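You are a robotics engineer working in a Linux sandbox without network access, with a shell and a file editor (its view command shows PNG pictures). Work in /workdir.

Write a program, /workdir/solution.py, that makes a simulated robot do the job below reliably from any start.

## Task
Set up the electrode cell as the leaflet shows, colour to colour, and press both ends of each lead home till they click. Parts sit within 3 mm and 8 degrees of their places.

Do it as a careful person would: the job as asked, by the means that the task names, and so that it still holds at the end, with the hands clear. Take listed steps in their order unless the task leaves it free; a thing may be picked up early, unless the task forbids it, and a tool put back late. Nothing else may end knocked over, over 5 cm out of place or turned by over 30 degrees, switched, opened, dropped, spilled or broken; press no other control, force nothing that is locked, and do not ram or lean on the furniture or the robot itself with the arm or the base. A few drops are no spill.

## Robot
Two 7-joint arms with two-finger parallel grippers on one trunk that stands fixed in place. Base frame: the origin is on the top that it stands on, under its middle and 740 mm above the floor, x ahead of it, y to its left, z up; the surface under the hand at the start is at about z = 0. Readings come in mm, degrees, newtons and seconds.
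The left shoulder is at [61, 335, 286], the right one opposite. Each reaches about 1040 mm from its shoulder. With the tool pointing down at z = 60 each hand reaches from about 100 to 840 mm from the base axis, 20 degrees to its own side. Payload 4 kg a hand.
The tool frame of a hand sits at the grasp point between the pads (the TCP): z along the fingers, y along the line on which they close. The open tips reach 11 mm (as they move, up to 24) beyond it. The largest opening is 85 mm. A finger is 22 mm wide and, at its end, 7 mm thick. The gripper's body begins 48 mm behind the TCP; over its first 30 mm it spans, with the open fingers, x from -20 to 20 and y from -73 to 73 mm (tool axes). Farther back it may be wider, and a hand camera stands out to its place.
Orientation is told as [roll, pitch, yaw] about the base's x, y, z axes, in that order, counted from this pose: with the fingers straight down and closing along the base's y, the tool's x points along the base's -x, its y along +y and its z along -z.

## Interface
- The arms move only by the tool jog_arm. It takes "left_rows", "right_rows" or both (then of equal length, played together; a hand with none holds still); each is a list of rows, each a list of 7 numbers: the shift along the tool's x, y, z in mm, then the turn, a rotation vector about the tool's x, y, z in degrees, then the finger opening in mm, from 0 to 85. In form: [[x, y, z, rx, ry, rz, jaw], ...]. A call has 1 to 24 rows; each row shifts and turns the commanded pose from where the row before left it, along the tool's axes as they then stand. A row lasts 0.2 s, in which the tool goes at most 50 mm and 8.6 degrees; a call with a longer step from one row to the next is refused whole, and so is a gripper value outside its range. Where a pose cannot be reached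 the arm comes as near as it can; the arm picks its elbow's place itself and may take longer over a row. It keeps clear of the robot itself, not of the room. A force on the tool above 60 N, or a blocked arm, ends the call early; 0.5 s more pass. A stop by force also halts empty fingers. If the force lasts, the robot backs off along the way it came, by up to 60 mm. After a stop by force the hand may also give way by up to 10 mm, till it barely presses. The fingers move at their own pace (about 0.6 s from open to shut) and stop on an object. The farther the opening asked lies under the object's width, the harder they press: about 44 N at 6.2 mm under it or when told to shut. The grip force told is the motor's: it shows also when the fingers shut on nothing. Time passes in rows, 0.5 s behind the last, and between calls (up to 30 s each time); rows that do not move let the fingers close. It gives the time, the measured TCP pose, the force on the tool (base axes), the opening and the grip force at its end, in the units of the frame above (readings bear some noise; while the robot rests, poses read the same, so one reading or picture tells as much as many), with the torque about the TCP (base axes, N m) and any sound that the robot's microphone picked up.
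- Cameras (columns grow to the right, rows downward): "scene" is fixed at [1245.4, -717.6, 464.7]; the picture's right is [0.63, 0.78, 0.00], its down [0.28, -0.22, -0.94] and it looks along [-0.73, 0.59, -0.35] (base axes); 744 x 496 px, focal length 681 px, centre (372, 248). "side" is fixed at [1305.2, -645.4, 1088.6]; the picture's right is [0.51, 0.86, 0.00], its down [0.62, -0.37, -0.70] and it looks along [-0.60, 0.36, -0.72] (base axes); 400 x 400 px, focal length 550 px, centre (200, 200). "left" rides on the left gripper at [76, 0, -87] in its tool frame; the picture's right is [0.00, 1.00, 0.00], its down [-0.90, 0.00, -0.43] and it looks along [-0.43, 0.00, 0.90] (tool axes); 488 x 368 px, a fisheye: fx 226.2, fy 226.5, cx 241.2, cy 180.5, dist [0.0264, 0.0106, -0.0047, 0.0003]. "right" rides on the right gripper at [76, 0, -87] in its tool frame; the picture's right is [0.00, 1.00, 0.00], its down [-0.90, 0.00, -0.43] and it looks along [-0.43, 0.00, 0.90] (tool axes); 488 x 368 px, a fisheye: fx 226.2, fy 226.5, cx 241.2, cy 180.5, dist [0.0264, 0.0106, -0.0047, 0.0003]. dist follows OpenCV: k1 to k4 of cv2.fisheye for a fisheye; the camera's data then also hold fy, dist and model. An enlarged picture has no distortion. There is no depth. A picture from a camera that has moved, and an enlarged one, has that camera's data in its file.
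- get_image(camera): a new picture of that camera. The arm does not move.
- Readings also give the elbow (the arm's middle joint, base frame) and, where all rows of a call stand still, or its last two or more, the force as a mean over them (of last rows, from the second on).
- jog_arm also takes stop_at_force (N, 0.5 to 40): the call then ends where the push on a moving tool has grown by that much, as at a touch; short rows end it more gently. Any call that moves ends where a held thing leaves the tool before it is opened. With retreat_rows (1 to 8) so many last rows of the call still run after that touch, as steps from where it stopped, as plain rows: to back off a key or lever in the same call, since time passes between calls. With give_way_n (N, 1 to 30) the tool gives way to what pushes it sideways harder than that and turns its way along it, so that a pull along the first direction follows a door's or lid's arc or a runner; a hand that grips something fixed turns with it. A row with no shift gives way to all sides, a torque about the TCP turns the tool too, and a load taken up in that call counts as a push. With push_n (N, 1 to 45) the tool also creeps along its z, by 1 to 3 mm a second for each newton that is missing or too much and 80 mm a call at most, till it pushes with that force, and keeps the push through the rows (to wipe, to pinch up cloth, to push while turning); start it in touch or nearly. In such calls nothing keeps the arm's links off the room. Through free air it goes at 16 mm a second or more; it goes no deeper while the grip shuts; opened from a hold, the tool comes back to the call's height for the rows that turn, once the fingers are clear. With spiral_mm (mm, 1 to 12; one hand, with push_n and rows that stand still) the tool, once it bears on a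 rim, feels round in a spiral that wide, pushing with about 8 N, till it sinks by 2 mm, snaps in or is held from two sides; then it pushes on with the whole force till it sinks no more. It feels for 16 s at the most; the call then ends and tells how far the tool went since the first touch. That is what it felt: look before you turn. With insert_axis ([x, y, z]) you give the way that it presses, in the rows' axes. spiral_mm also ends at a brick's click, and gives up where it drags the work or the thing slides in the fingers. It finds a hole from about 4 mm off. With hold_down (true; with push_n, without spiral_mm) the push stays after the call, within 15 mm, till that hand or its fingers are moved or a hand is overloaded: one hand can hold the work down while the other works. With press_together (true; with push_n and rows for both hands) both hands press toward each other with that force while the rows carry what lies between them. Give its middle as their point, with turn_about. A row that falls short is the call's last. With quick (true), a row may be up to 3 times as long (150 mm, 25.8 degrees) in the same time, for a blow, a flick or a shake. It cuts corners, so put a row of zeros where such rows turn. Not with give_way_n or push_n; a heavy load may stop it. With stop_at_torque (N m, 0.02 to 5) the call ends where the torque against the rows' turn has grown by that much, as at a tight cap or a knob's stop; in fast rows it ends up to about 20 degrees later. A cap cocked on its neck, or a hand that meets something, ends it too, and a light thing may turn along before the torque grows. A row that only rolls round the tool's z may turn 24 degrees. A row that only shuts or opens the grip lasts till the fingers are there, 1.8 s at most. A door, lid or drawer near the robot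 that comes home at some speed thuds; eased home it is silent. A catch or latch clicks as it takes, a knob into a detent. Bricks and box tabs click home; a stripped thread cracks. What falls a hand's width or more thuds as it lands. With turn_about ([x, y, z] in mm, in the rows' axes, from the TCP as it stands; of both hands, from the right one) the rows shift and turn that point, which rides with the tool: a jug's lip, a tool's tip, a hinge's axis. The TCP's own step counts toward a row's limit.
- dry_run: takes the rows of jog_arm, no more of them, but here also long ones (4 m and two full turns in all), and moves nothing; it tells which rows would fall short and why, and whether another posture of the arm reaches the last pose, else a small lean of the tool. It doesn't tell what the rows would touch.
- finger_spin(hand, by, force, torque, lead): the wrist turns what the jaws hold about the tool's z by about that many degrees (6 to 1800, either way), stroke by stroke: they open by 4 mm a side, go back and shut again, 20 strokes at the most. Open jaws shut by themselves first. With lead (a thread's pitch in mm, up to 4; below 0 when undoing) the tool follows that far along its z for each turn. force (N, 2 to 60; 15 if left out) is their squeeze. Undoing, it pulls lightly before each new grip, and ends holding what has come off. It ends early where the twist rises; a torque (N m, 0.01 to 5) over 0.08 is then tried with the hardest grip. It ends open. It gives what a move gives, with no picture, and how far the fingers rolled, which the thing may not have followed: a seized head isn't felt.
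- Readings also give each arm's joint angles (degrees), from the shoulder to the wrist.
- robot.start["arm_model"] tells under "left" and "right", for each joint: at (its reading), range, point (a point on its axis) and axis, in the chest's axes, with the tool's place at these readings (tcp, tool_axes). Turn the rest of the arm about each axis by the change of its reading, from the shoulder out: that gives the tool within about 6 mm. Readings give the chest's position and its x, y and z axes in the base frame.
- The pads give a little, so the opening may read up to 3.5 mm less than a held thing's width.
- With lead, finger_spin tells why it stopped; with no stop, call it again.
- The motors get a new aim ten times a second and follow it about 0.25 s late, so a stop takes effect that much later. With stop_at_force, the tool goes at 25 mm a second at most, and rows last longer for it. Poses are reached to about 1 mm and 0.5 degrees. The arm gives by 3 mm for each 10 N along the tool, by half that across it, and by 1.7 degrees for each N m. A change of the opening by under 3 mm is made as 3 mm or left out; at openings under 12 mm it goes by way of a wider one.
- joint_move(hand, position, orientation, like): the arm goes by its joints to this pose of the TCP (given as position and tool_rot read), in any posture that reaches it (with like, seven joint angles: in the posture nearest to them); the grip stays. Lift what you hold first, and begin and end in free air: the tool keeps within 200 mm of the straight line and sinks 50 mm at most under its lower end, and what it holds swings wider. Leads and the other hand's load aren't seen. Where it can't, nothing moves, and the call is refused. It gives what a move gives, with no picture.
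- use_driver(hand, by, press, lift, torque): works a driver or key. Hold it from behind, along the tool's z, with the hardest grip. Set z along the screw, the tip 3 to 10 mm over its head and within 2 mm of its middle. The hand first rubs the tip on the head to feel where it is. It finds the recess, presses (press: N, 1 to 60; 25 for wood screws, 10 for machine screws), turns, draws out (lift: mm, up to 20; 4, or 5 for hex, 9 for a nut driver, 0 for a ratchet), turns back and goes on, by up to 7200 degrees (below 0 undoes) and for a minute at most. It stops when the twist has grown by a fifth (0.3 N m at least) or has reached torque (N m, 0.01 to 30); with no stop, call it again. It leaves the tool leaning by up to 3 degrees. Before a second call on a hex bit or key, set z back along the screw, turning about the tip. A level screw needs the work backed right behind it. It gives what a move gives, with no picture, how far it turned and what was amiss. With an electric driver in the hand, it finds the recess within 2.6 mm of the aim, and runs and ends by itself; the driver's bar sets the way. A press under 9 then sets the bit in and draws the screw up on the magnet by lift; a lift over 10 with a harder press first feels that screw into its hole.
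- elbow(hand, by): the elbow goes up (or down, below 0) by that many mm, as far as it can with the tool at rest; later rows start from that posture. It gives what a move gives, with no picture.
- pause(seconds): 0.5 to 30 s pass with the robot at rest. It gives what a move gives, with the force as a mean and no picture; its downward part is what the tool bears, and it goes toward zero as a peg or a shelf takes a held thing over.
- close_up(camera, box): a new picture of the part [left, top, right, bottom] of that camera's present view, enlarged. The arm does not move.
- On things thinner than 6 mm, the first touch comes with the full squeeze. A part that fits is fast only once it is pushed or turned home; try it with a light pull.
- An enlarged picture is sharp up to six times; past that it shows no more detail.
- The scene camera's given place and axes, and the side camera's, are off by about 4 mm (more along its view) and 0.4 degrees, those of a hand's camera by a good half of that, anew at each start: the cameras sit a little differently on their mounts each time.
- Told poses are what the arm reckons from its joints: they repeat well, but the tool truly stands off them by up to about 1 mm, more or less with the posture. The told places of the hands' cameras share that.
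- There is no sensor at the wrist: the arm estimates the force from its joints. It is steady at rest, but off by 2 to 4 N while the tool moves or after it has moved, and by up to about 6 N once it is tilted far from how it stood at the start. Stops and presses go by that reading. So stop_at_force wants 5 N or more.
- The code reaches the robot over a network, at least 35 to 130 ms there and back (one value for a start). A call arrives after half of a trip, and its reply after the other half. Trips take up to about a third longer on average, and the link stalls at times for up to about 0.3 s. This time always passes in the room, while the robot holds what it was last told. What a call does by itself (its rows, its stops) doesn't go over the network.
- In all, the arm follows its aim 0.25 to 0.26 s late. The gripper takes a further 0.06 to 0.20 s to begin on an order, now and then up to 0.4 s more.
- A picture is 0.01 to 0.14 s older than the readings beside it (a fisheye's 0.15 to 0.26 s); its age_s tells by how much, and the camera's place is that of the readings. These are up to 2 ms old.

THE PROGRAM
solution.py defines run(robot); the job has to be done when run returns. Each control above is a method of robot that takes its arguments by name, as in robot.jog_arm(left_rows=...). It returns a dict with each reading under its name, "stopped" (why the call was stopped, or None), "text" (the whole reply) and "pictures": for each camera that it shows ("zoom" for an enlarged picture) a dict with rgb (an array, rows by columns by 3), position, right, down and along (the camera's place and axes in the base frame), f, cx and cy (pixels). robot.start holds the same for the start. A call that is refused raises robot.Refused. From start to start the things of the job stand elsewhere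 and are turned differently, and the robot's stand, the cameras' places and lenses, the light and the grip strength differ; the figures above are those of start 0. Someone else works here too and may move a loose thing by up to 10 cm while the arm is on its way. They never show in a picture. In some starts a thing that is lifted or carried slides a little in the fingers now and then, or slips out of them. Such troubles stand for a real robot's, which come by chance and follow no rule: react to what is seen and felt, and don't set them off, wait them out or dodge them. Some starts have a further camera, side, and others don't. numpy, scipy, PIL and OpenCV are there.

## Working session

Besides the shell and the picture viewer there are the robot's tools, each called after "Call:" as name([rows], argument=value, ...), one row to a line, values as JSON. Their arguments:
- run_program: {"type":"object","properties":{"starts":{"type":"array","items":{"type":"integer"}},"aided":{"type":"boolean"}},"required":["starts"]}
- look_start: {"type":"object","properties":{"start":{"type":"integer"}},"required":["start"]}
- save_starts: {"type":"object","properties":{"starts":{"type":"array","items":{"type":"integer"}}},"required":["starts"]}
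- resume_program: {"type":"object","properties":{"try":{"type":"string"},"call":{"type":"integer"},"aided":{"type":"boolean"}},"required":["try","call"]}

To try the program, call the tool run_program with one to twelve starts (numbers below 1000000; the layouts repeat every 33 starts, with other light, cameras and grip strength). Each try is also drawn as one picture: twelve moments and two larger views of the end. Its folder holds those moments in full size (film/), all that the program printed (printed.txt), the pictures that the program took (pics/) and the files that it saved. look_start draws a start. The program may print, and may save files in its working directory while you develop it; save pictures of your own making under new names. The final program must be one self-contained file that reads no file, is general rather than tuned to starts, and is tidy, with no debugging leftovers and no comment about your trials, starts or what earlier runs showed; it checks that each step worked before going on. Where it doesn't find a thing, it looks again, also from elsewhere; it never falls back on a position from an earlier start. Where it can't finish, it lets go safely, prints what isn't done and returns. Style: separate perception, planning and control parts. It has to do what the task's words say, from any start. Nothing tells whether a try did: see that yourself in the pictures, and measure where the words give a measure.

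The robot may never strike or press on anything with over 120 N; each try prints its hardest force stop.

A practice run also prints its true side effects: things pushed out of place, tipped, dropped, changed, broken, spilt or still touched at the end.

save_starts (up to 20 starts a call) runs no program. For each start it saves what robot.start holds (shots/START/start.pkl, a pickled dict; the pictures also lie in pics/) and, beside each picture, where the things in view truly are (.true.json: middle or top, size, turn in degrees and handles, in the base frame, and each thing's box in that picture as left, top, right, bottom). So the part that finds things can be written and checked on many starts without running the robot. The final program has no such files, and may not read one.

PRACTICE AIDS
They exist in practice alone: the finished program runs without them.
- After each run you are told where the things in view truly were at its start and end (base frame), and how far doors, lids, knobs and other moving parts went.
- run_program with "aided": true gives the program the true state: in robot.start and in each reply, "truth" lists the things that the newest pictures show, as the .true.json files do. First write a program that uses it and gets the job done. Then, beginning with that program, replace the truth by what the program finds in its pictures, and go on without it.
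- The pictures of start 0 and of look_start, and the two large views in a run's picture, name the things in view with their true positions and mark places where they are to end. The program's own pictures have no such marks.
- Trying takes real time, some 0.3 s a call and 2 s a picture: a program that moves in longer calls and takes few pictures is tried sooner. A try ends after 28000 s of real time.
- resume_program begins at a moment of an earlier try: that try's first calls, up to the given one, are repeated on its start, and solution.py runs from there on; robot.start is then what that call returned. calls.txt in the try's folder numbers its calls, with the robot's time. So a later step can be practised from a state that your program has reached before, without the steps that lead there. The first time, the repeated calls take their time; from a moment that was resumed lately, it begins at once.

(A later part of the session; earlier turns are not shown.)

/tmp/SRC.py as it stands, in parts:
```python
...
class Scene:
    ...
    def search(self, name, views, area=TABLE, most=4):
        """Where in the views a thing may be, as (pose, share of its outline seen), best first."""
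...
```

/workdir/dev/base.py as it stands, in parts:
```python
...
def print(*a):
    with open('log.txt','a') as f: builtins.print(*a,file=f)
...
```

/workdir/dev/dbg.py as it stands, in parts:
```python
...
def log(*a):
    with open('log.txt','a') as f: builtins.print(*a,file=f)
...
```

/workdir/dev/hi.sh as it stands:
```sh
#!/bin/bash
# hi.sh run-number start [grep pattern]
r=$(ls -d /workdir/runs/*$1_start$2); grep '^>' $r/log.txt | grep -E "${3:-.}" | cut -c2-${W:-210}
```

```bash
cd /workdir && cat src/h_worker.py
```

```text
class Helper:
    """The other hand. It waits out of the way, looks from the side at a connector that is being put on,
    frees a kinked cable, and holds the potentiostat while a plug is pushed in."""

    def __init__(self, hand, working_hand, scene):
        self.hand, self.working_hand, self.scene = hand, working_hand, scene

    def world(self, without=(), closely=False):
        world = self.scene.obstacles(without, other_arm=False)
        world.solids += self.working_hand.solids(closely)
        return world

    def travel(self, stations, posture):
        try:
            return self.hand.travel(self.world(), stations, posture, self.scene.cruise())
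        finally:
            self.scene.other_arm = self.hand.solids()

    def park(self):
        hand, world = self.hand, self.world()
        tools = pose([300, -270 * self.scene.open_side, 500], DOWN @ turn(Z, np.arange(0, 360, 30.0)))
        postures, cost = hand.arm.best_postures(tools[:, None], world)
        cost += squeeze(world.room(tools, hand_spheres(85)) - 20) + abs(postures - hand.joints).max(-1)
        any(self.travel([tools[i]], postures[i]) for i in cheapest(cost)[:4])

    def look(self, target, **wishes):
        """A picture of a place at the working hand's fingertips, if there is a way to see it."""
        hand = self.hand
        for distance in (270, 350):
            for tool, posture in plan_view(hand.arm, self.world(), hand.joints, target, distance, (40, 55, 30), spare=70, **wishes):
                if self.travel([tool], posture):
                    return hand.picture(target, 45)
        return None

    def unthread(self, connector):
        """Pinch the cable below the connector that the working hand holds up, and tug it out of the bore."""
        hand, way = self.hand, -axis(connector, 2)
        hand.grip(STRADDLE)
        for tool, posture in plan_pinch(hand.arm, self.world(closely=True), connector):
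            if self.travel([backed(tool, HOVER), tool], posture):
                if hand.feel(tool, 5):
                    hand.grip(0)
                    hand.press(shifted(tool, 7.5 * way), way, hand.force, 6, 1)
                    hand.grip(STRADDLE)
                hand.go(backed(tool, HOVER), 15)
                break
        self.park()

    @contextmanager
    def holding(self, advance):
        """Bear down on the potentiostat, clear of the working hand as that goes on by the advance."""
        hand, scene = self.hand, self.scene
        try:
            hand.grip(0)
            room = self.world(["potentiostat"])
            room.solids += placed(pose(advance), self.working_hand.solids())
            places = carry(scene.poses["potentiostat"], block([30, 70, 110], [15, 40], [84]))
            for tool, posture in plan_touch(hand.arm, room, places):
                if self.travel([backed(tool, 30), tool], posture):
                    if not hand.feel(backed(tool, -6), 2.5):
                        hand.hold_down(25)
                    break
            yield
        finally:
            hand.go(backed(hand.aim, 40), 15)
            self.park()


class Worker:
    """Takes parts and puts them where they belong."""

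    def __init__(self, hand, helper, scene, observer):
        self.hand, self.helper, self.scene, self.observer = hand, helper, scene, observer
        self.held = None                # the part's pose in the tool frame
        self.source = None              # the tool pose and the posture at which it was taken
        self.width = 0.0                # and the opening then

    def travel(self, stations, posture, world=None, cruise=None):
        if not self.hand.travel(world or self.scene.obstacles(), stations, posture, self.scene.cruise() if cruise is None else cruise):
            raise Trouble("the hand finds no way")

    @contextmanager
    def gripping(self, tool, gape):
        """Come the last of the way to a pose with open fingers; should the grip go wrong, open and back out."""
        hand = self.hand
        try:
            hand.feel(hand.line_up(tool, axis(tool, 2), (36, 20)))
            if gap(hand.pose, tool)[0] > 2.5:
                raise Trouble("something is under the fingers")
            yield
        except Trouble:
            self.scene.misses.append(tool)
            if hand.jaw < gape:
                hand.feel(tool)
                hand.grip(gape)
            hand.go(backed(tool, HOVER), 10)
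            raise

    def lift(self, height):
        """Go straight up, unless what is held is caught on something."""
        top = shifted(self.hand.aim, height * Z)
        if not any(self.hand.feel(top, 5, 12) for _ in range(2)):
            raise Trouble("the load is caught")

    def take(self, name, plan):
        """Grip a part and lift it clear."""
        hand, scene, how = self.hand, self.scene, HANDLING[sort_of(name)]
        expected = scene.poses[name]
        tool = expected @ plan.grasp
        hand.grip(plan.gape)
        self.travel([backed(tool, HOVER), tool], plan.pick_posture)
        if not self.observer.refine(name):
            scene.misses.append(tool)
            raise Trouble(f"the {name} isn't where it was")
        tool = shifted(tool, (origin(scene.poses[name]) - origin(expected)) * [1, 1, 0])
        with self.gripping(tool, plan.gape):
            hand.grip(how.hold)
            if not how.width - 3.5 < hand.opening < how.width + 1.5 + plan.gape - how.gape:
                raise Trouble(f"the fingers don't hold the {name}")
            held, self.width = centred(name, invert(hand.pose) @ scene.poses[name]), min(hand.opening, how.width)
            self.lift(how.lift + 10)
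        self.held, self.source, hand.load = held, (tool, plan.pick_posture), load_spheres(name, held)
        del scene.poses[name]
        scene.unrack(name)
        self.check_grip(name)

    def holds(self, name):
        """Whether the part is in the fingers; if it has slipped out, it is taken to lie below them."""
        how = HANDLING[sort_of(name)]
        if self.held is not None and self.hand.opening < (how.width + how.hold) / 2 - 0.5:
            self.scene.lose(name, origin(self.hand.pose @ self.held))
            self.held = self.hand.load = None
        return self.held is not None

    def check_grip(self, name):
        if not self.holds(name):
            raise Trouble(f"the {name} has slipped out")
        if name != "magnet" and self.hand.opening < self.width - 2:
            raise Trouble(f"the {name} has slid to the edge of the pads")

    def let_go(self, name, opening, then=None):
        """Open, perhaps close again above what has dropped, and back out. Then open so that nothing stays in the fingers."""
        hand = self.hand
        self.scene.poses[name] = hand.pose @ self.held
        hand.grip(opening)
        self.held = hand.load = None
        if then:
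            hand.rest()
            hand.grip(then)
        hand.go(backed(hand.aim, 20), 7)
        hand.go(backed(hand.aim, 30))
        if sort_of(name) in TAILS:
            hand.grip(45)

    def put_down(self, name, tool, posture):
        """Carry the held part to a free spot, where the tool has this pose, and leave it there."""
        hand, lift = self.hand, HANDLING[sort_of(name)].lift
        self.travel([shifted(tool, (lift + 10) * Z), tool], posture, self.scene.tethered(name))
        if not self.holds(name):
            raise Trouble(f"the {name} has slipped out")
        with suppress(Trouble):                           # a part that has swung in the fingers touches early
            hand.feel(shifted(hand.line_up(tool, -Z, (lift + 4, lift)), -1.5 * Z), 2)
        hand.ease(-Z)
        self.let_go(name, hand.opening + 12)

    def put_back(self, name):
        """Leave the part where it was taken from; if there is no way there, below the hand."""
        with suppress(Trouble):
            if self.holds(name):
                self.put_down(name, *self.source)
        if self.holds(name):
            self.hand.feel(shifted(self.hand.aim, (self.source[0][2, 3] - self.hand.aim[2, 3]) * Z), 5)
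            self.let_go(name, self.hand.opening + 12)

    def fetch(self, name, plan, whole=False):
        """Move a part to a free spot; if it is the end of a lead, perhaps with the whole of that."""
        self.take(name, plan)
        if whole:
            self.lay_out(name, plan)
        self.put_down(name, plan.goal @ invert(self.held), plan.place_posture)
        if not whole:
            self.scene.laid.append((name, plan.goal))

    def hoist(self, name, plan):
        """Lift an end of a lead by its cable, and lay it out elsewhere."""
        hand, scene = self.hand, self.scene
        hand.grip(CORD_GAPE)
        self.travel([backed(plan.tool, HOVER), plan.tool], plan.pick_posture)
        with self.gripping(plan.tool, CORD_GAPE):
            hand.grip(0)
            self.lift(50)
            if hand.opening < 0.8:
                raise Trouble("the fingers don't hold the cable")
        try:
            world, height = scene.tethered(name, plan.hang - 2 * KINDS[name].size, [name]), max(plan.hang + 60, 190)
            hand.feel(hand.arm.raised(hand.aim, height), 5, 12)
            hand.load = np.array([[*(hand.aim[2, :3] * -depth + 20 * Z), 15] for depth in np.arange(15, plan.hang - 15, 20)])
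            self.travel([hand.arm.raised(plan.touchdown, height), plan.touchdown, plan.release], plan.place_posture, world, 0)
            hand.rest(1.5)
            hand.feel(plan.touchdown, 5, 10)
            hand.feel(plan.release, 5, 10)
        finally:
            scene.lose(name, origin(hand.pose) + origin(plan.touchdown - plan.release) * 0.7)
            hand.load = None
            hand.grip(30)
            hand.go(backed(hand.aim, 50), 15)

    def lay_out(self, name, plan):
        """Lift a lead clear by the end that is held, and let its other end down in the open, slowly so that it
        doesn't swing. Otherwise that end would be dragged against the potentiostat."""
        hand, scene, other = self.hand, self.scene, other_end(name)
        for stops, posture in plan_layout(hand.arm, scene, name, self.held, plan):
            if hand.travel(scene.obstacles(), stops, posture, scene.cruise()):
                for stop, tool in enumerate(stops[1:]):
                    self.check_grip(name)
                    if stop == 2 and name in scene.threaded:
                        self.helper.unthread(hand.pose @ self.held)
                    hand.go(tool, 14)
                    scene.poses[other] = pose(carry(tool @ self.held, DROOP[sort_of(name)]) * [1, 1, 0]) @ KINDS[other].rests[0].attitude
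                    scene.lifted.add(colour_of(name))
                return self.check_grip(name)

    def present(self, name, plan):
        """Carry the held part to just before its seat. Gives the tool pose at which it is in there, and the way in."""
        scene, observer, how = self.scene, self.observer, HANDLING[sort_of(name)]
        for _ in range(3):
            tool, way = plan.goal @ invert(self.held), -axis(plan.goal, 2)
            self.travel([shifted(tool, -(how.entry + STANDOFF) * way), tool], plan.place_posture, scene.tethered(name))
            self.check_grip(name)
            seat, before = scene.seat(name), self.held
            self.held = observer.sight(name, before, self.helper) if sort_of(name) in TAILS else observer.in_hand(name, before)
            self.hand.load = load_spheres(name, self.held)
            if np.less(gap(before, self.held), (6, 6)).all():
                return shifted(plan.goal, origin(scene.seat(name) - seat)) @ invert(self.held), way
            plan = self.replan(name)
        raise Trouble(f"the {name} keeps moving in the fingers")

    def replan(self, name):
        """A way into its seat for a part as it is held now."""
        plan = plan_seat(self.hand.arm, self.scene, name, invert(self.held), self.hand.joints)
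        if plan.cost == np.inf:
            raise Trouble(f"the {name} has moved in the fingers")
        return plan

    def steadied(self, name, advance):
        return self.helper.holding(advance) if sort_of(name) == "plug" else nullcontext()

    def insert(self, name, plan):
        """Carry the held part to its seat, put it in and let go. Tells whether it clicked."""
        hand, how = self.hand, HANDLING[sort_of(name)]
        tool, way = self.present(name, plan)
        start, clicks = hand.aim, hand.link.clicks
        with self.steadied(name, origin(tool - start)):
            try:
                (self.mate if sort_of(name) in TAILS else self.push_in)(name, tool, way)
            except Trouble:
                self.scene.misses.append(tool)
                hand.go(start, 5)
                raise
            self.let_go(name, how.leave, 12 if name == "magnet" else None)
        return hand.link.clicks > clicks

    def push_in(self, name, tool, way):
        """Take the tool along the way to the pose at which the held part is in its seat."""
        hand, how = self.hand, HANDLING[sort_of(name)]
        home = hand.line_up(tool, way, (how.entry + 9, how.entry + 3))
        if name == "magnet":
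            hand.feel(home, 2)
        else:
            hand.feel(shifted(home, 4 * way), 2)
            if origin(tool - hand.pose) @ way > 2:
                hand.seek(way)
            hand.ease(way)
        if origin(tool - hand.pose) @ way > 2.5:
            raise Trouble(f"the {name} doesn't go in")

    def mate(self, name, tool, way):
        """Find the seat of the held end by light touches round where it is expected, and a last firm one, and push it in."""
        hand, how = self.hand, HANDLING[sort_of(name)]
        inside, clicks = 0.8 * how.entry + 0.3, hand.link.clicks
        for touch, force in [*enumerate([6] * (4 if name in CONNECTORS else 8)), (0, 22)]:
            goal = shifted(tool, frame(way, X + Z) @ heading(137.5 * touch) * 1.15 * np.sqrt(touch))
            hand.go(shifted(goal, -(how.entry + 13) * way), 5)
            hand.go(shifted(hand.line_up(goal, way, (how.entry + 8, how.entry + 3)), -(how.entry + 1.5) * way))
            idle = hand.force
            hand.press(shifted(goal, -(inside - 1) * way), way, idle, force, 1.5)
            self.check_grip(name)
            if origin(goal - hand.pose) @ way < inside:
                hand.press(shifted(goal, 4 * way), way, idle, 30)
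                hand.rest()
                if name in PLUGS and hand.link.clicks == clicks:        # a loop of cable may have got in between
                    break
                return hand.ease(way)
            hand.go(shifted(hand.aim, -10 * way), 5)
        raise Trouble(f"the {name} doesn't go in")

    def press_home(self, name):
        """Press on an end that is in its seat; tells whether it clicked, or is as far in as it goes."""
        hand, way, clicks = self.hand, -axis(self.scene.seat(name), 2), self.hand.link.clicks
        gape, hold = (18, 7) if sort_of(name) == "plug" else (0, 0)
        hand.grip(gape)
        for tool, posture in plan_press(hand.arm, self.scene, name):
            start = shifted(tool, -max(12, self.scene.standout(name) + 8) * way)
            if hand.travel(self.scene.obstacles(), [backed(start, HOVER), start], posture, self.scene.cruise()):
                with self.steadied(name, origin(tool - hand.pose)):
                    with self.gripping(start, gape):
                        hand.grip(hold)
                    firm = hand.press(shifted(tool, 7 * way), way, hand.force, 32)
                    hand.rest()
                    hand.go(shifted(hand.pose, -4 * way), 5)
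                    hand.grip(gape)
                    hand.go(backed(hand.aim, HOVER), 10)
                return firm or hand.link.clicks > clicks
        return False

    def drag(self, opening, start, end, posture):
        """Touch the magnet's top with a fingertip, and drag it along. One that leans is touched early."""
        hand = self.hand
        hand.grip(opening)
        self.travel([backed(start, HOVER), start], posture)
        aim, idle = hand.line_up(start, axis(start, 2), (52, 46)), hand.force
        hand.feel(backed(aim, -3), 2)
        if -3 < hand.pose[2, 3] - start[2, 3] < 14:
            hand.press(shifted(start, -3 * Z), -Z, idle, 5, 1)
            for _ in range(4):
                rest = origin(end - hand.pose) * [1, 1, 0]
                if norm(rest) > 0.5:
                    hand.go(shifted(hand.aim, rest), 2)
        hand.go(backed(hand.aim, 8), 4)
        hand.go(backed(hand.aim, HOVER), 15)
```

```bash
cd /workdir && cat src/i_job.py
```

```text
# ======================================================================================
# The job
# ======================================================================================

class Job:
    ATTEMPTS = 10

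    def __init__(self, robot):
        link = Link(robot)
        open_side = np.sign(robot.start["pictures"]["scene"]["position"][1])
        self.hand, other_hand = (Hand(link, name) for name in ("left", "right")[::int(open_side)])
        self.scene = Scene(open_side)
        self.observer = Observer(self.hand, self.scene)
        self.helper = Helper(other_hand, self.hand, self.scene)
        self.worker = Worker(self.hand, self.helper, self.scene, self.observer)

    def prepare(self):
        """Take the other arm out of the way and get to know the table."""
        scene, observer = self.scene, self.observer
        for hand in (self.helper.hand, self.hand):
            hand.go(hand.arm.raised(hand.aim, 380))
        self.helper.park()
        self.helper.hand.cast = self.hand.link.colour_cast(self.helper.hand.name)
        tiles = observer.survey()
        scene.note("leaflet", find_leaflet(tiles, scene.open_side)[0])
        observer.sketch(["potentiostat", "holder", "lid", "glass", "magnet", *PLUGS, *CONNECTORS], tiles)
        observer.locate("potentiostat")
        observer.calibrate()
        observer.locate("potentiostat")
        observer.align_scene_camera()
        observer.locate("holder")

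    def rearrange(self, name, direct, toll):
        """Move a part to a handier spot, if that saves more than the toll on the direct cost; tells whether it was moved."""
        scene, arm = self.scene, self.hand.arm
        if direct <= 5 + toll:
            return False
        poses, onward = handy_poses(arm, scene, name)
        fetch = plan_fetch(arm, scene, name, poses, onward)
        least, ideal = min(direct, fetch.cost + toll), max(onward.min(initial=20), 4) + toll
        if sort_of(name) in TAILS and least > ideal + 4:
            hoist = plan_hoist(arm, scene, name, self.observer.inspect_cord(name))
            if hoist.cost + ideal < least:
                self.worker.hoist(name, hoist)
                return True
        if least < direct:
            self.worker.fetch(name, fetch)
        return least < direct

    def shake_out(self, colour):
        """Lift a lead whole by its plug and lay it out afresh, if that can be done."""
        scene, arm, name = self.scene, self.hand.arm, f"{colour} plug"
        try:
            self.observer.locate(name)
            plan = plan_fetch(arm, scene, name, *handy_poses(arm, scene, name))
            if plan.cost < np.inf:
                self.worker.fetch(name, plan, whole=True)
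        except SETBACKS:
            self.worker.put_back(name)

    def unwedge(self):
        """A connector that is jammed on a fold of its cable springs away at a touch, unless its lead is held."""
        for _ in range(4):
            for name in CONNECTORS:
                with suppress(*SETBACKS):
                    self.observer.locate(name)
            if not self.scene.wedged:
                return
            self.shake_out(colour_of(min(self.scene.wedged)))

    def pick(self, name):
        """Take a part so that it can be put in; one that lies awkwardly is first moved."""
        scene, arm, plan = self.scene, self.hand.arm, Plan()
        for toll in (2, 4, 6, np.inf):
            if name == "glass":
                self.observer.locate_glass()
            elif name not in [f"{colour} electrode" for colour in scene.racked]:
                self.observer.locate(name)
            if name == "magnet" and not is_upright(scene.poses[name]):
                self.worker.drag(*plan_topple(arm, scene))
                continue
            plan = Plan() if name in scene.doubtful and toll < np.inf else plan_install(arm, scene, name)
            if not self.rearrange(name, plan.cost, toll):
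                break
            plan = Plan()
        if plan.cost == np.inf:
            raise Beyond(f"the hand can't get at the {name}")
        self.worker.take(name, plan)
        return plan

    def put_in(self, name, plan):
        """Put the held part in, at the third go if need be, each time in another way; tells whether it clicked."""
        try:
            for _ in range(2):
                with suppress(Trouble):
                    return self.worker.insert(name, plan)
                self.worker.check_grip(name)
                plan = self.worker.replan(name)
            return self.worker.insert(name, plan)
        finally:
            if name in CONNECTORS:
                self.helper.park()

    def centre_magnet(self):
        scene = self.scene
        for _ in range(10):
            if is_upright(scene.poses["magnet"]) and gap(scene.poses["magnet"], scene.seat("magnet"))[0] < 1.9:
                return
            self.worker.drag(*plan_nudge(self.hand.arm, scene))
            if not self.observer.check("magnet"):
                break
        raise Trouble("the magnet doesn't get to the middle of the glass")

    def attempt(self, name, again):
        """One try at bringing a part to its seat. After a failed one, things may be elsewhere: even in their seats."""
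        scene, observer, sort, clicked = self.scene, self.observer, sort_of(name), False
        if sort == "plug":
            observer.find_sockets()
        elif again and name == "glass":
            observer.locate("potentiostat")
        elif again and sort == "electrode" and scene.racked:
            observer.locate("holder")
        if not (again and observer.check(name)):
            plan = self.pick(name)
            if sort == "connector" and other_end(name) not in scene.seated:
                self.worker.lay_out(name, plan)
            clicked = self.put_in(name, plan)
            if not observer.check(name):
                raise Trouble(f"the {name} isn't in its seat")
        if sort in TAILS and (not clicked or scene.is_proud(name)):
            if not (self.worker.press_home(name) and observer.check(name)):
                raise Trouble(f"the {name} doesn't click")
        if name == "magnet":
            self.centre_magnet()
        scene.seated.add(name)
        scene.misses.clear()

    def install(self, names, urgency=lambda name: 0, failures=0):
        """Bring parts to their seats, the most urgent first, trying again after each trouble."""
        failures = dict.fromkeys(names, failures)
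        while failures:
            name = min(failures, key=lambda one: (failures[one] // 2, -urgency(one)))
            try:
                self.attempt(name, failures[name] > 0)
                del failures[name]
            except SETBACKS as setback:
                self.worker.put_back(name)
                failures[name] += 1
                if failures[name] == self.ATTEMPTS:
                    raise
                if isinstance(setback, Beyond) and name in CONNECTORS and other_end(name) not in self.scene.seated:
                    self.shake_out(colour_of(name))

    def plug_urgency(self, name):
        """First come plugs that lie where the other cables will hang; else these lie best if the nearest to the cell is first."""
        x, y, _ = origin(invert(self.scene.poses["potentiostat"]) @ self.scene.poses.get(name, pose()))
        return 1000 + y if x > -150 and y > -160 and name in self.scene.poses else -SOCKETS[colour_of(name)]

    def do(self):
        scene = self.scene
        self.prepare()
        for name in SEATS:
            if sort_of(name) not in TAILS:
                self.install([name])
        self.unwedge()
        self.install(CONNECTORS)
        self.observer.sketch(PLUGS, self.observer.survey())
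        self.install(PLUGS, self.plug_urgency)
        for name in CONNECTORS + PLUGS:
            if not self.observer.check(name) or scene.is_proud(name):
                scene.seated.remove(name)
                self.install([name], failures=1)

    def undone(self):
        return [name for name in SEATS if name not in self.scene.seated]

    def withdraw(self):
        """Take both hands well clear."""
        with suppress(Trouble):
            self.observer.stand_over(np.array([350, 200 * self.scene.open_side, 0.0]), 520, (90, 75, 60), spare=340)


def run(robot):
    job = Job(robot)
    try:
        job.do()
    except SETBACKS as setback:
        print(f"Given up: {setback}.")
    job.withdraw()
    if job.undone():
        print("Not done:", ", ".join(job.undone()))
```

```bash
cd /workdir && cat src/f_hand.py | sed -n 1,400p; grep -n "HANDLING = " -A 12 src/e_plan.py; for s in 137 119 122 127 116 128 130 115 125 126 129; do echo $s; dev/lo.sh 060 $s 85 150 | grep -B6 "let_go magnet" | grep -o "o [0-9.]*" | tr '\n' ' '; echo; done
```

```text
# ======================================================================================
# Control
# ======================================================================================

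class Link:
    """The robot, with its newest reply and readings, and a count of the clicks that it heard."""

    def __init__(self, robot):
        self.robot, self.reply, self.readings, self.clicks = robot, robot.start, dict(robot.start), 0

    def call(self, control, **arguments):
        try:
            self.reply = getattr(self.robot, control)(**arguments)
        except self.robot.Refused as refusal:
            raise Trouble(f"{control} was refused: {refusal}") from None
        self.readings.update(self.reply)
        self.clicks += bool(re.search(r"heard:.*(snap|click)", self.reply["text"]))
        return self.reply

    def colour_cast(self, camera):
        return colour_cast(self.call("get_image", camera=camera)["pictures"][camera]["rgb"])

    def close_up(self, camera, place, radius):
        """An enlarged picture of a ball round a place, which is given in the camera's frame."""
        lens = self.robot.start["pictures"][camera]
        half, size = lens["f"] * np.arctan(radius / norm(place)), np.array(lens["rgb"].shape[1::-1])
        spot = np.clip(project(place, *optics(lens)), min(half, 60), size - min(half, 60))
        corners = np.r_[np.maximum(spot - half, 0), np.minimum(spot + half, size)]
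        return self.call("close_up", camera=camera, box=[int(round(c)) for c in corners])["pictures"]["zoom"]


class SceneCamera:
    """The fixed camera, which sees from the side what a hand's camera sees from above."""

    def __init__(self, link):
        self.link, self.told = link, camera_pose(link.robot.start["pictures"]["scene"])
        self.correction, self.cast = np.eye(4), link.colour_cast("scene")

    def picture(self, target, radius):
        picture = self.link.close_up("scene", carry(invert(self.correction @ self.told), target), radius)
        return View(picture, self.correction, self.cast)


class Hand:
    """One arm with its gripper and camera."""

    def __init__(self, link, name):
        start = link.robot.start
        self.link, self.name = link, name
        self.arm = Arm(start["arm_model"][name], pose(start["chest position"], np.array(start["chest axes"]).T))
        self.correction = np.eye(4)     # from the camera's told place to its true one
        self.cast = np.ones(3)
        self.aim = self.pose            # the commanded pose
        self.jaw = min(self.opening, 85.0)
        self.load = None                # spheres round what is held

    def reading(self, what):
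        return self.link.readings[f"{self.name}_{what}"]

    @property
    def pose(self):
        R = Rotation.from_euler("xyz", self.reading("tool_rot"), degrees=True).as_matrix()
        return pose(self.reading("position"), R @ DOWN)

    @property
    def joints(self):
        return np.radians(self.reading("joint angles"))

    @property
    def opening(self):
        return self.reading("opening")

    @property
    def force(self):
        return np.array(self.reading("force"))

    def spheres(self):
        return hand_spheres(self.opening, self.load)

    def solids(self, closely=False):
        """This arm as an obstacle for the other."""
        tool, points, _ = self.arm.forward(self.joints)
        limbs = [post(a - 50 * unit(b - a), b + 50 * unit(b - a), 60) for a, b in (points[[1, 3]], points[[3, 5]])]
        fingers = [box([-22, 22], [-76, 76], [-110, -20]), *finger_solids(self.opening)] if closely else [
            box([-22, 22], [-76, 76], [-110, 25])]
        return limbs + placed(tool, [post(-360 * Z, -100 * Z, 60), box([-62, 106], [-28, 28], [-140, -75]), *fingers])

    def jog(self, rows, **options):
        rows = [[float(v) for v in row] + [float(self.jaw)] for row in rows]
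        return self.link.call("jog_arm", **{f"{self.name}_rows": rows}, **options)

    def follow(self, path, **options):
        """Go through these poses; tells whether the arm got to the last one."""
        for first in range(0, len(path), 24):
            poses = np.array([self.aim, *path[first:first + 24]])
            steps = invert(poses[:-1]) @ poses[1:]
            reply = self.jog(np.c_[origin(steps), rotvec(steps[:, :3, :3])], **options)
            if reply["stopped"] or "out of reach" in reply["text"]:
                self.aim = self.pose
                if "on the row's line" in reply["text"]:
                    line = np.concatenate([straight(a, b, 0.2) for a, b in zip(poses, poses[1:])])
                    nearest, way = line[norm(origin(line - self.pose)).argmin()], unit(origin(poses[-1] - poses[0]))
                    self.aim = shifted(nearest, way * (origin(self.pose - nearest) @ way))
                return False
            self.aim = poses[-1]
        return True

    def go(self, goal, step=45.0, **options):
        return self.follow(straight(self.aim, goal, step), **options)

    def feel(self, goal, step=2.5, force=6.0):
        """Go slowly till the tool touches something; tells whether it got there untouched."""
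        return self.go(goal, step, stop_at_force=force)

    def line_up(self, goal, way, distances):
        """Come along a line to these distances before a goal. The arm lags behind its aim, steadily
        while it keeps its way: gives the aim that takes the tool to the goal."""
        aim = goal
        for distance in distances:
            if not self.feel(shifted(aim, -distance * way), 5):
                raise Trouble("something is in the hand's way")
            aim = self.aim @ invert(self.pose) @ goal
        return aim

    def seek(self, way):
        """Feel round, pressing lightly, for the hole whose rim the load bears on."""
        self.jog(np.zeros((2, 6)), push_n=8, spiral_mm=4, insert_axis=(way @ self.pose[:3, :3]).tolist())
        self.aim = self.pose

    def press(self, goal, way, idle, limit, step=2.0):
        """Push on step by step till it clicks, or the force has grown from the idle one by the limit,
        or the tool is at the goal. Tells whether the limit was reached."""
        clicks = self.link.clicks
        for _ in range(40):
            push = (idle - self.force) @ way
            if self.link.clicks > clicks or push > limit or origin(self.pose - goal) @ way > 0:
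                break
            sideways = self.force - idle + way * push
            self.go(shifted(self.aim, step * way + unit(sideways) * np.clip(norm(sideways) / 8 - 0.4, 0, 0.8)))
        return push > limit

    def hold_down(self, force):
        self.jog(np.zeros((2, 6)), push_n=force, hold_down=True)
        self.aim = self.pose

    def ease(self, way):
        """Take back the part of the aim that only presses along this way."""
        self.go(shifted(self.aim, way * min(origin(self.pose - self.aim) @ way, 0)))

    def rest(self, seconds=0.5):
        self.link.call("pause", seconds=seconds)

    def grip(self, jaw):
        self.jaw = float(np.clip(jaw, 0, 85))
        self.jog([np.zeros(6)])

    def joint_move(self, goal, posture):
        angles = Rotation.from_matrix(goal[:3, :3] @ DOWN).as_euler("xyz", degrees=True)
        reply = self.link.call("joint_move", hand=self.name, position=origin(goal).tolist(),
                               orientation=angles.tolist(), like=np.degrees(posture).tolist())
        arrived = not reply["stopped"] and max(gap(self.pose, goal)) < 6
        self.aim = goal if arrived else self.pose
        return arrived

    def travel(self, world, stations, posture, cruise=0.0):
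        """Go clear of everything to the first of the stations; tells whether there was a way."""
        if max(gap(self.aim, self.pose)) > 2.5:
            self.aim = self.pose
        for _ in range(3):
            start = self.aim
            for legs in plan_route(self.arm, world, self.spheres(), start, self.joints, stations, posture, cruise):
                try:
                    if all(self.follow(T) if like is None else self.joint_move(T, like) for T, like in legs):
                        return True
                except Trouble:
                    pass
                if self.link.reply["stopped"]:
                    raise Trouble("the arm was stopped on its way")
                if gap(start, self.aim)[0] > 0:
                    break
            else:
                if not self.get_free(world):
                    break
        return False

    def get_free(self, world):
        """Leave a tight place, or a strained posture; tells whether the hand went anywhere."""
        if world.room(self.aim, self.spheres()) < 12:
            return self.feel(shifted(self.aim, 60 * Z), 5, 10)
        escape = plan_escape(self.arm, world, self.spheres(), self.joints)
        with suppress(Trouble):
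            return escape is not None and self.joint_move(*escape)
        return False

    def view(self, picture):
        return View(picture, self.pose @ self.correction @ invert(self.pose), self.cast)

    def picture(self, target, radius):
        """An enlarged picture of a ball round the target."""
        self.rest()
        return self.view(self.link.close_up(self.name, carry(invert(self.pose @ CAMERA), target), radius))
24:HANDLING = {
25-    "glass": Handling(56, (25, 60), 22, 45, 72, 52, 66, 15, 11, 11),
26-    "magnet": Handling(19, (0, 11), 6.5, 0, 29, 14, 21, 15, 45, 45),
27-    "lid": Handling(60, (8, 22), 12, 30, 76, 55, 70, 15, 10, 8),
28-    "electrode": Handling(12, (-14, 14), 17, 105, 22, 6, 18, 48, 44, -14),
29-    "connector": Handling(15, (-10.5, 10.5), 13, 105, 22, 5, 21, 25, 10, -15),
30-    "plug": Handling(12, (-7, 14), 19, 105, 20, 3, 18, 25, 14, -14),
31-}
32-
33-
34-def centred(name, held):
35-    """How a round part lies in the tool frame once the pads have closed on its sides or its ends."""
36-    along = axis(held, 2)
137
o 18.7 o 18.7 o 19.2 o 11.5 o 11.5 o 11.5 o  
119
o 18.8 o 18.8 o 19.2 o 11.2 o 11.2 o 11.2 o  
122
o 18.9 o 18.9 o 18.9 o 30.4 o 30.4 o 30.4 o  o 18.9 o 18.9 o 18.9 o 18.9 o 18.9 o 18.9 o  
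127
o 18.8 o 18.8 o 19.5 o 11.5 o 11.5 o 11.5 o  
116
o 18.7 o 18.7 o 19.1 o 11.3 o 11.7 o 11.7 o  
128
o 18.6 o 18.6 o 18.6 o 30.8 o 30.8 o 30.8 o  o 18.6 o 18.6 o 19.4 o 12.5 o 12.5 o 12.5 o  
130
o 18.8 o 18.8 o 19.2 o 11.6 o 11.6 o 11.6 o  
115
o 18.9 o 18.9 o 18.9 o 10.9 o 10.9 o 10.9 o  
125
o 18.8 o 18.8 o 18.8 o 30.8 o 30.8 o 30.8 o  
126
o 18.9 o 18.9 o 19.2 o 12.1 o 12.1 o 12.1 o  
129
o 18.9 o 18.9 o 18.9 o 18.9 o 18.9 o 18.9 o  
```

```bash
cd /workdir && for s in 122 128 125; do echo == $s; W=170 dev/hi.sh 060 $s magnet | head -14; done; ls runs 2>/dev/null | tail -3; ls
```

```text
== 122
 sketch magnet [ 308.2 -339.6    9.5]z[0.61, -0.8, 0.0]y-64.3 true#18 [310, -343, 6] y50 t0
 #92 inspect magnet = True [ 309.2 -342.5   -0.4]z[-0.0, 0.0, 1.0]y0.0 d[ 1.  -2.9 -9.9] true#92 [310, -343, 6] y50 t0 
 #92 plan_install magnet = Plan(inf) 
 #92 plan_fetch magnet = Plan(2.1 tilt -15 G[ 5.5  0.  28.4] to [ 398.8 -257.5   -0.4]z[-0.0, 0.0, 1.0]y0.0) 
   #97 refine magnet = True [ 309.1 -342.6   -0.5]z[-0.0, 0.0, 1.0]y0.1 d[-0.  -0.1 -0. ] true#97 [310, -343, 6] y50 t0 
  #102 take magnet  
   #110 let_go magnet  [ 399.  -257.5   -0.1]z[-0.0, -0.01, 1.0]y0.1  true#110 [400, -258, 6] y51 t0 
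  #110 put_down magnet  
 #110 fetch magnet  
 #116 inspect magnet = True [ 398.8 -257.1   -0.3]z[-0.0, 0.0, 1.0]y0.3 d[-0.2  0.5 -0.2] true#116 [400, -258, 6] y51 t0 
 #116 plan_install magnet = Plan(1.5 tilt 0 G[ 0.   0.  28.9] to [ 453.5 -117.3   52.8]z[-0.0, 0.0, 1.0]y-0.1) 
  #120 refine magnet = True [ 398.7 -257.2   -0.3]z[-0.0, 0.0, 1.0]y0.3 d[-0.  -0.1  0. ] true#120 [400, -258, 6] y51 t0 
 #125 take magnet  
  #128 in_hand magnet = [ 0.1 -0.3 29. ]z[-0.0, -0.0, -1.0]y-59.8 
== 128
 sketch magnet [ 257.3 -298.2    9.5]z[0.57, -0.82, -0.0]y136.5 true#18 [262, -309, 6] y108 t0
 #92 inspect magnet = True [ 261.5 -308.5   -0.9]z[-0.0, 0.0, 1.0]y0.7 d[  4.2 -10.3 -10.4] true#92 [262, -309, 6] y108 t0 
 #92 plan_install magnet = Plan(inf) 
 #92 plan_fetch magnet = Plan(1.5 tilt -15 G[ 5.3  1.4 28.4] to [ 459.7 -257.9   -0.9]z[-0.0, 0.0, 1.0]y0.7) 
   #96 refine magnet = True [ 261.3 -308.3   -0.9]z[-0.0, 0.0, 1.0]y0.6 d[-0.2  0.3 -0. ] true#96 [262, -309, 6] y108 t0 
  #101 take magnet  
   #109 let_go magnet  [ 459.1 -257.6   -0.6]z[-0.0, -0.0, 1.0]y0.6  true#109 [459, -257, 6] y108 t0 
  #109 put_down magnet  
 #109 fetch magnet  
 #115 inspect magnet = True [ 459.1 -256.8   -0.6]z[-0.0, -0.0, 1.0]y-0.5 d[-0.   0.8  0. ] true#115 [459, -257, 6] y108 t0 
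 #115 plan_install magnet = Plan(1.2 tilt 0 G[ 0.   0.  28.9] to [ 455.5 -117.3   52.5]z[-0.0, 0.0, 1.0]y19.9) 
  #119 refine magnet = True [ 459.3 -256.6   -0.6]z[-0.0, 0.0, 1.0]y-0.4 d[ 0.2  0.2 -0. ] true#119 [459, -257, 6] y108 t0 
 #124 take magnet  
  #127 in_hand magnet = [-0.2  0.2 28.7]z[-0.01, 0.0, -1.0]y45.3 
== 125
 sketch magnet [ 257.2 -308.     9.5]z[0.58, -0.82, -0.0]y129.4 true#18 [263, -309, 6] y48 t0
 #92 inspect magnet = True [ 262.6 -309.9   -1.3]z[-0.0, 0.0, 1.0]y-0.3 d[  5.3  -1.9 -10.8] true#92 [263, -309, 6] y48 t0 
 #92 plan_install magnet = Plan(inf) 
 #92 plan_fetch magnet = Plan(2.2 tilt -15 G[ 5.5  0.  28.4] to [ 398.3 -258.3   -1.3]z[-0.0, 0.0, 1.0]y-0.3) 
   #96 refine magnet = True [ 262.3 -309.8   -1.3]z[-0.0, 0.0, 1.0]y-0.3 d[-0.3  0.1  0. ] true#96 [263, -309, 6] y48 t0 
  #103 take magnet TROUBLE the fingers don't hold the magnet true#103 [229, -259, 6] y55 t0
 #103 fetch magnet TROUBLE the fingers don't hold the magnet true#103 [229, -259, 6] y55 t0
#103 attempt magnet TROUBLE the fingers don't hold the magnet true#103 [229, -259, 6] y55 t0
 #106 check magnet = False [ 262.3 -309.8   -1.3]z[-0.0, 0.0, 1.0]y-0.3  true#106 [229, -259, 6] y55 t0 
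 #109 inspect magnet = False [ 262.3 -309.8   -1.3]z[-0.0, 0.0, 1.0]y-0.3  true#109 [229, -259, 6] y55 t0 
 #118 inspect magnet = True [ 227.9 -259.5   -1.3]z[-0.0, -0.0, 1.0]y-0.1  true#118 [229, -259, 6] y55 t0 
 #118 plan_install magnet = Plan(inf) 
 #118 plan_fetch magnet = Plan(2.2 tilt -30 G[11.6  3.1 28.6] to [ 398.3 -258.3   -1.3]z[-0.0, -0.0, 1.0]y-0.1) 
   #122 refine magnet = True [ 227.4 -259.6   -1.3]z[-0.0, -0.0, 1.0]y0.1 d[-0.5 -0.1 -0. ] true#122 [229, -259, 6] y55 t0 
060_start130
060_start137
060_start150
dev
pics
runs
shots
solution.py
src
start0
```

```bash
cd /workdir && cat dev/lo.sh dev/hi.sh; d=$(ls -d */060_start150 2>/dev/null); echo $d; sed -n 105,114p $d/calls.txt | cut -c1-250
```

```text
#!/bin/bash
# lo.sh run start first last
r=$(ls -d /workdir/runs/*$1_start$2); awk -v a=$3 -v b=$4 '{if(match($0,/#[0-9]+/)){n=substr($0,RSTART+1,RLENGTH-1)+0} if(n>=a&&n<=b)print}' $r/log.txt | sed -e "s/'stop_at_force'/saf/; s/the force on the tool changed by as much as was asked; the.*backed//; s/jog_a //; s/stopped in row/STOP/" | cut -c1-${W:-230}
#!/bin/bash
# hi.sh run-number start [grep pattern]
r=$(ls -d /workdir/runs/*$1_start$2); grep '^>' $r/log.txt | grep -E "${3:-.}" | cut -c2-${W:-210}
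runs/060_start150
105 160.9 s jog_arm
106 161.9 s jog_arm
107 167.3 s jog_arm
108 168.1 s jog_arm
109 169.4 s jog_arm
110 170.5 s pause
111 171.9 s jog_arm
112 173.1 s jog_arm
113 173.9 s jog_arm
114 176.4 s jog_arm
```

```bash
cd /workdir && cat > /tmp/mg.py <<'E'
import glob,re,sys
for d in sorted(glob.glob('runs/*_start*')):
    n=int(d.split('/')[1][:3])
    if n<40: continue
    try: L=open(d+'/log.txt').read().split('\n')
    except: continue
    for i,l in enumerate(L):
        if 'let_go magnet' in l and i+1<len(L) and 'insert magnet' in L[i+1]:
            os=[re.search(r' o ([0-9.]+)',x) for x in L[i-7:i]]
            rot=re.search(r'\] (\[[^]]*\]) F',L[i-1])
            print(d[5:],[o.group(1) for o in os if o][-6:], rot and rot.group(1), re.search(r'true.*',l).group(0) if 'true' in l else '')
E
python3 /tmp/mg.py | tail -70 | cut -c1-130
```

```text
040_start10 ['18.8', '18.8', '18.8', '11.2', '11.2', '11.2'] [0, 0, -120] true#175 [555, -118, 45] y5 t0 
042_start10 ['18.8', '18.8', '19.2', '11.2', '11.2', '11.2'] [0, 0, -105] true#113 [554, -117, 45] y-50 t0 
042_start16 ['18.8', '18.8', '19.2', '11.6', '11.6', '11.6'] [0, 0, -120] true#112 [455, -117, 45] y162 t0 
042_start34 ['18.2', '18.2', '19.5', '11.5', '11.5', '11.5'] [0, 0, 135] true#113 [456, -117, 45] y146 t0 
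042_start37 ['18.7', '18.7', '19.1', '11.2', '11.2', '11.2'] [0, 0, -120] true#113 [454, -117, 45] y-109 t0 
042_start38 ['18.7', '18.7', '19.2', '11.5', '11.5', '11.5'] [0, 0, -90] true#135 [454, -119, 45] y-105 t0 
042_start39 ['18.9', '18.9', '18.3', '12.1', '12.1', '12.1'] [0, 0, -125] true#134 [553, -118, 45] y-46 t0 
042_start42 ['18.8', '18.8', '18.8', '12.0', '12.0', '12.0'] [0, 0, -130] true#135 [455, -116, 45] y-19 t0 
042_start44 ['18.8', '18.8', '18.8', '11.6', '11.6', '11.6'] [0, 0, 125] true#112 [644, 117, 45] y-135 t0 
042_start48 ['18.8', '18.8', '19.2', '11.6', '11.6', '11.6'] [0, 0, 130] true#137 [455, -116, 45] y161 t0 
042_start50 ['18.8', '18.8', '19.2', '11.6', '11.6', '11.6'] [0, 0, 125] true#139 [454, -119, 45] y-177 t0 
042_start51 ['18.9', '18.9', '19.1', '12.0', '12.0', '12.0'] [0, 0, -136] true#376 [504, -115, 45] y179 t0 
048_start49 ['18.8', '18.8', '19.3', '12.0', '12.0', '12.0'] [0, 0, -95] true#112 [455, -117, 45] y143 t0 
048_start54 ['18.8', '18.8', '19.2', '12.0', '12.0', '12.0'] [0, 0, 130] true#138 [454, -119, 45] y-41 t0 
048_start55 ['18.8', '18.8', '19.1', '11.3', '11.3', '11.3'] [0, 0, 130] true#113 [556, -118, 45] y-177 t0 
048_start56 ['18.9', '18.9', '19.6', '11.8', '11.8', '11.8'] [0, 0, -119] true#135 [455, -120, 45] y79 t0 
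048_start57 ['18.7', '18.7', '19.0', '12.2', '12.2', '12.2'] [0, 0, -100] true#113 [456, -118, 45] y112 t0 
048_start58 ['18.9', '18.9', '19.5', '12.3', '12.3', '12.3'] [0, 0, -120] true#112 [455, -118, 45] y-19 t0 
048_start59 ['18.5', '18.5', '19.7', '11.5', '11.5', '11.5'] [0, 0, 130] true#136 [455, -118, 45] y28 t0 
048_start60 ['18.8', '18.8', '19.2', '12.0', '12.0', '12.0'] [0, 0, -120] true#113 [455, -117, 45] y96 t0 
048_start61 ['18.7', '18.7', '19.1', '11.7', '11.7', '11.7'] [0, 0, 135] true#121 [455, -118, 45] y-115 t0 
048_start71 ['18.8', '18.8', '19.2', '11.2', '11.2', '11.2'] [0, 0, -90] true#114 [456, -118, 45] y-106 t0 
048_start84 ['18.8', '18.8', '19.2', '12.0', '12.0', '12.0'] [0, 0, 120] true#112 [507, -117, 45] y85 t0 
055_start104 ['18.8', '18.8', '19.2', '11.6', '11.6', '11.6'] [0, 0, -90] true#113 [454, -117, 45] y-107 t0 
055_start72 ['18.6', '18.6', '18.6', '12.2', '12.2', '12.2'] [0, 0, -130] true#113 [555, -119, 45] y-31 t0 
055_start73 ['18.8', '18.8', '19.6', '12.4', '12.4', '12.4'] [0, 0, -90] true#113 [454, -118, 45] y142 t0 
055_start76 ['18.8', '18.8', '18.8', '10.9', '10.9', '10.9'] [0, 0, -130] true#113 [554, -116, 45] y2 t0 
055_start77 ['18.8', '18.8', '19.2', '9.6', '12.4', '12.4'] [0, 0, -125] true#112 [645, 118, 45] y-84 t0 
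055_start82 ['18.8', '18.8', '19.3', '12.3', '12.3', '12.3'] [0, 0, -120] true#113 [455, -117, 45] y164 t0 
055_start86 ['18.8', '18.8', '18.8', '12.9', '12.9', '12.9'] [0, 0, 135] true#112 [504, -117, 45] y-34 t0 
055_start89 ['18.7', '18.7', '19.2', '10.4', '10.4', '10.4'] [0, 0, -134] true#135 [456, -117, 45] y109 t0 
055_start92 ['18.8', '18.8', '19.3', '12.0', '12.0', '12.0'] [0, -1, -120] true#135 [454, -116, 45] y75 t0 
055_start93 ['18.8', '18.8', '19.5', '12.5', '12.5', '12.5'] [0, 0, -120] true#113 [455, -117, 45] y70 t0 
055_start94 ['18.8', '18.8', '18.8', '10.8', '10.8', '10.8'] [0, 0, 121] true#113 [454, -117, 45] y-117 t0 
060_start115 ['18.9', '18.9', '18.9', '10.9', '10.9', '10.9'] [0, 0, 135] true#113 [455, -118, 45] y125 t0 
060_start116 ['18.7', '18.7', '19.1', '11.3', '11.7', '11.7'] [0, 0, -125] true#113 [456, -119, 45] y-137 t0 
060_start119 ['18.8', '18.8', '19.2', '11.2', '11.2', '11.2'] [0, 0, -130] true#112 [504, -116, 45] y54 t0 
060_start122 ['18.9', '18.9', '18.9', '18.9', '18.9', '18.9'] [0, -1, 120] true#136 [453, -118, 108] y50 t1 
060_start122 ['18.9', '18.9', '19.2', '11.5', '11.5', '11.5'] [0, 0, -125] true#281 [453, -118, 45] y-47 t180 
060_start125 ['18.8', '18.8', '19.2', '12.4', '12.4', '12.4'] [0, 0, -120] true#161 [454, -117, 45] y88 t0 
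060_start126 ['18.9', '18.9', '19.2', '12.1', '12.1', '12.1'] [0, -1, -120] true#134 [454, -117, 45] y98 t0 
060_start127 ['18.8', '18.8', '19.5', '11.5', '11.5', '11.5'] [0, 0, 120] true#113 [454, -118, 45] y-119 t0 
060_start128 ['18.6', '18.6', '19.4', '12.5', '12.5', '12.5'] [0, 0, -115] true#135 [455, -117, 45] y126 t0 
060_start129 ['18.9', '18.9', '18.9', '18.9', '18.9', '18.9'] [0, 0, -120] true#113 [457, -116, 109] y28 t0 
060_start130 ['18.8', '18.8', '19.2', '11.6', '11.6', '11.6'] [0, 0, -120] true#112 [456, -117, 45] y52 t0 
060_start137 ['18.7', '18.7', '19.2', '11.5', '11.5', '11.5'] [0, 0, -90] true#112 [456, -119, 45] y-105 t0 
060_start150 ['18.8', '18.8', '18.8', '18.8', '18.8', '18.8'] [0, 0, 115] true#113 [505, -116, 108] y100 t0 
```

```bash
cd /workdir && grep -n "^  #11[01]\b" runs/060_start150/log.txt runs/060_start130/log.txt | cut -c1-200; grep -n "glass" src/c_things.py | head -20; grep -n "def finger_solids" -A 12 src/*.py | head -30; grep -n "def hand_spheres" -A 25 src/d_motion.py
cat > solution.py <<'E'
def run(robot):
    def g(j):
        r = robot.jog_arm(right_rows=[[0,0,0,0,0,0,j]])
        print('grip', j, r['clock'], r['right_opening'], r['right_grasp_force'], r['right_force'], r['text'][:300].replace('\n',' | '))
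        r = robot.pause(seconds=0.5)
        print('   pause', r['clock'], r['right_opening'], r['right_grasp_force'], r['right_force'])
    for j in (21, 14, 21, 14, 22.5, 24, 27, 30, 12):
        g(j)
E
```

```text
runs/060_start150/log.txt:121:  #111 t171.9 jog_a r1 [505.2, -116.7, 80.1] [0, 0, 115] F [0.3, -0.5, 1.8] o 18.8  
runs/060_start130/log.txt:120:  #110 t163.6 jog_a r1 [455.9, -117.4, 83.0] [0, 0, -120] F [0.6, 1.8, -0.2] o 11.6  
runs/060_start130/log.txt:121:  #111 t164.8 jog_a r3 [456.0, -117.4, 102.8] [0, 0, -120] F [0.3, 0.6, -0.1] o 11.6  
17:    "glass": ("potentiostat", pose(RING)),
18:    "magnet": ("glass", pose([0, 0, 4])),
91:    "glass": Kind(
107:FALLEN_GLASS = KINDS["glass"]._replace(
345:                    if name == "glass":                                         # but that would roll off
src/a_geometry.py:197:def finger_solids(opening):
src/a_geometry.py-198-    face, tip = opening / 2 + 0.5, tip_reach(opening)
src/a_geometry.py-199-    return [box([-x, x], sorted([side * face, side * (face + y)]), [tip - back, tip - front])
src/a_geometry.py-200-            for side in (-1, 1) for x, y, back, front in ((11, 7, 38, 0), (8, 14, 38, 7), (16, 36, 80, 38))]
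src/a_geometry.py-201-
src/a_geometry.py-202-
src/a_geometry.py-203-# The hand camera in the tool frame; its axes are the picture's right, its down and the view.
src/a_geometry.py-204-CAMERA = pose([76, 0, -87], frame([-0.431, 0, 0.902], Y))
122:def hand_spheres(opening, load=None):
123-    """Spheres that cover gripper, camera, wrist and what is held: centres (tool frame), radii."""
124-    face, tip = opening / 2, tip_reach(opening)
125-    knuckle, corner = (face + 7.5, tip - 44.5), (face + 25.5, tip - 51)
126-    crank = np.array([55.2, -63.5]) + opening / 85 * np.array([6.9, -23.8])
127-    rows = []
128-    for start, end, count, xs, radius in [
129-            ((face + 3.5, tip - 3.5), (face + 3.5, tip - 34), 6, (-7.5, 0, 7.5), 3.5),
130-            ((face + 9.5, tip - 10.5), (face + 9.5, tip - 38), 5, (-3, 3), 4.2),
131-            (knuckle, corner, 3, (-7, 7), 9), (corner, crank, 4, (-6, 6), 11),
132-            (crank, (30.6, -83.5), 2, (0,), 17), (knuckle, (13.2, -77.5), 3, (-12, 12), 10)]:
133-        for y, z in np.linspace(start, end, count):
134-            rows += [(x, side * y, z, radius) for x in xs for side in (-1, 1)]
135-    rows += [(0, y, -82, 25) for y in (-20, 20)] + [(0, 0, z, 49) for z in (-122, -150)]
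136-    rows += [(0, 0, z, 58) for z in (-190, -230, -270, -310)]
137-    rows += [(-41, y, z, 20) for y in (-7, 7) for z in (-99, -113)] + [(79, 0, -102, 27), (52, 0, -115, 22)]
138-    rows = np.array(rows) if load is None else np.r_[rows, load]
139-    return rows[:, :3], rows[:, 3]
140-
141-
142-def swing(A, B, s, long_way):
143-    """Rotations between those of two poses: the tool's z swings over while it rolls evenly."""
144-    hinge, degrees = unit(np.cross(axis(A, 2), axis(B, 2))), angle(axis(A, 2), axis(B, 2))
145-    rest = (turn(hinge, degrees) @ A[:3, :3]).T @ B[:3, :3]
146-    roll = np.degrees(np.arctan2(rest[1, 0], rest[0, 0]))
147-    roll -= 360 * np.sign(roll) * long_way
```

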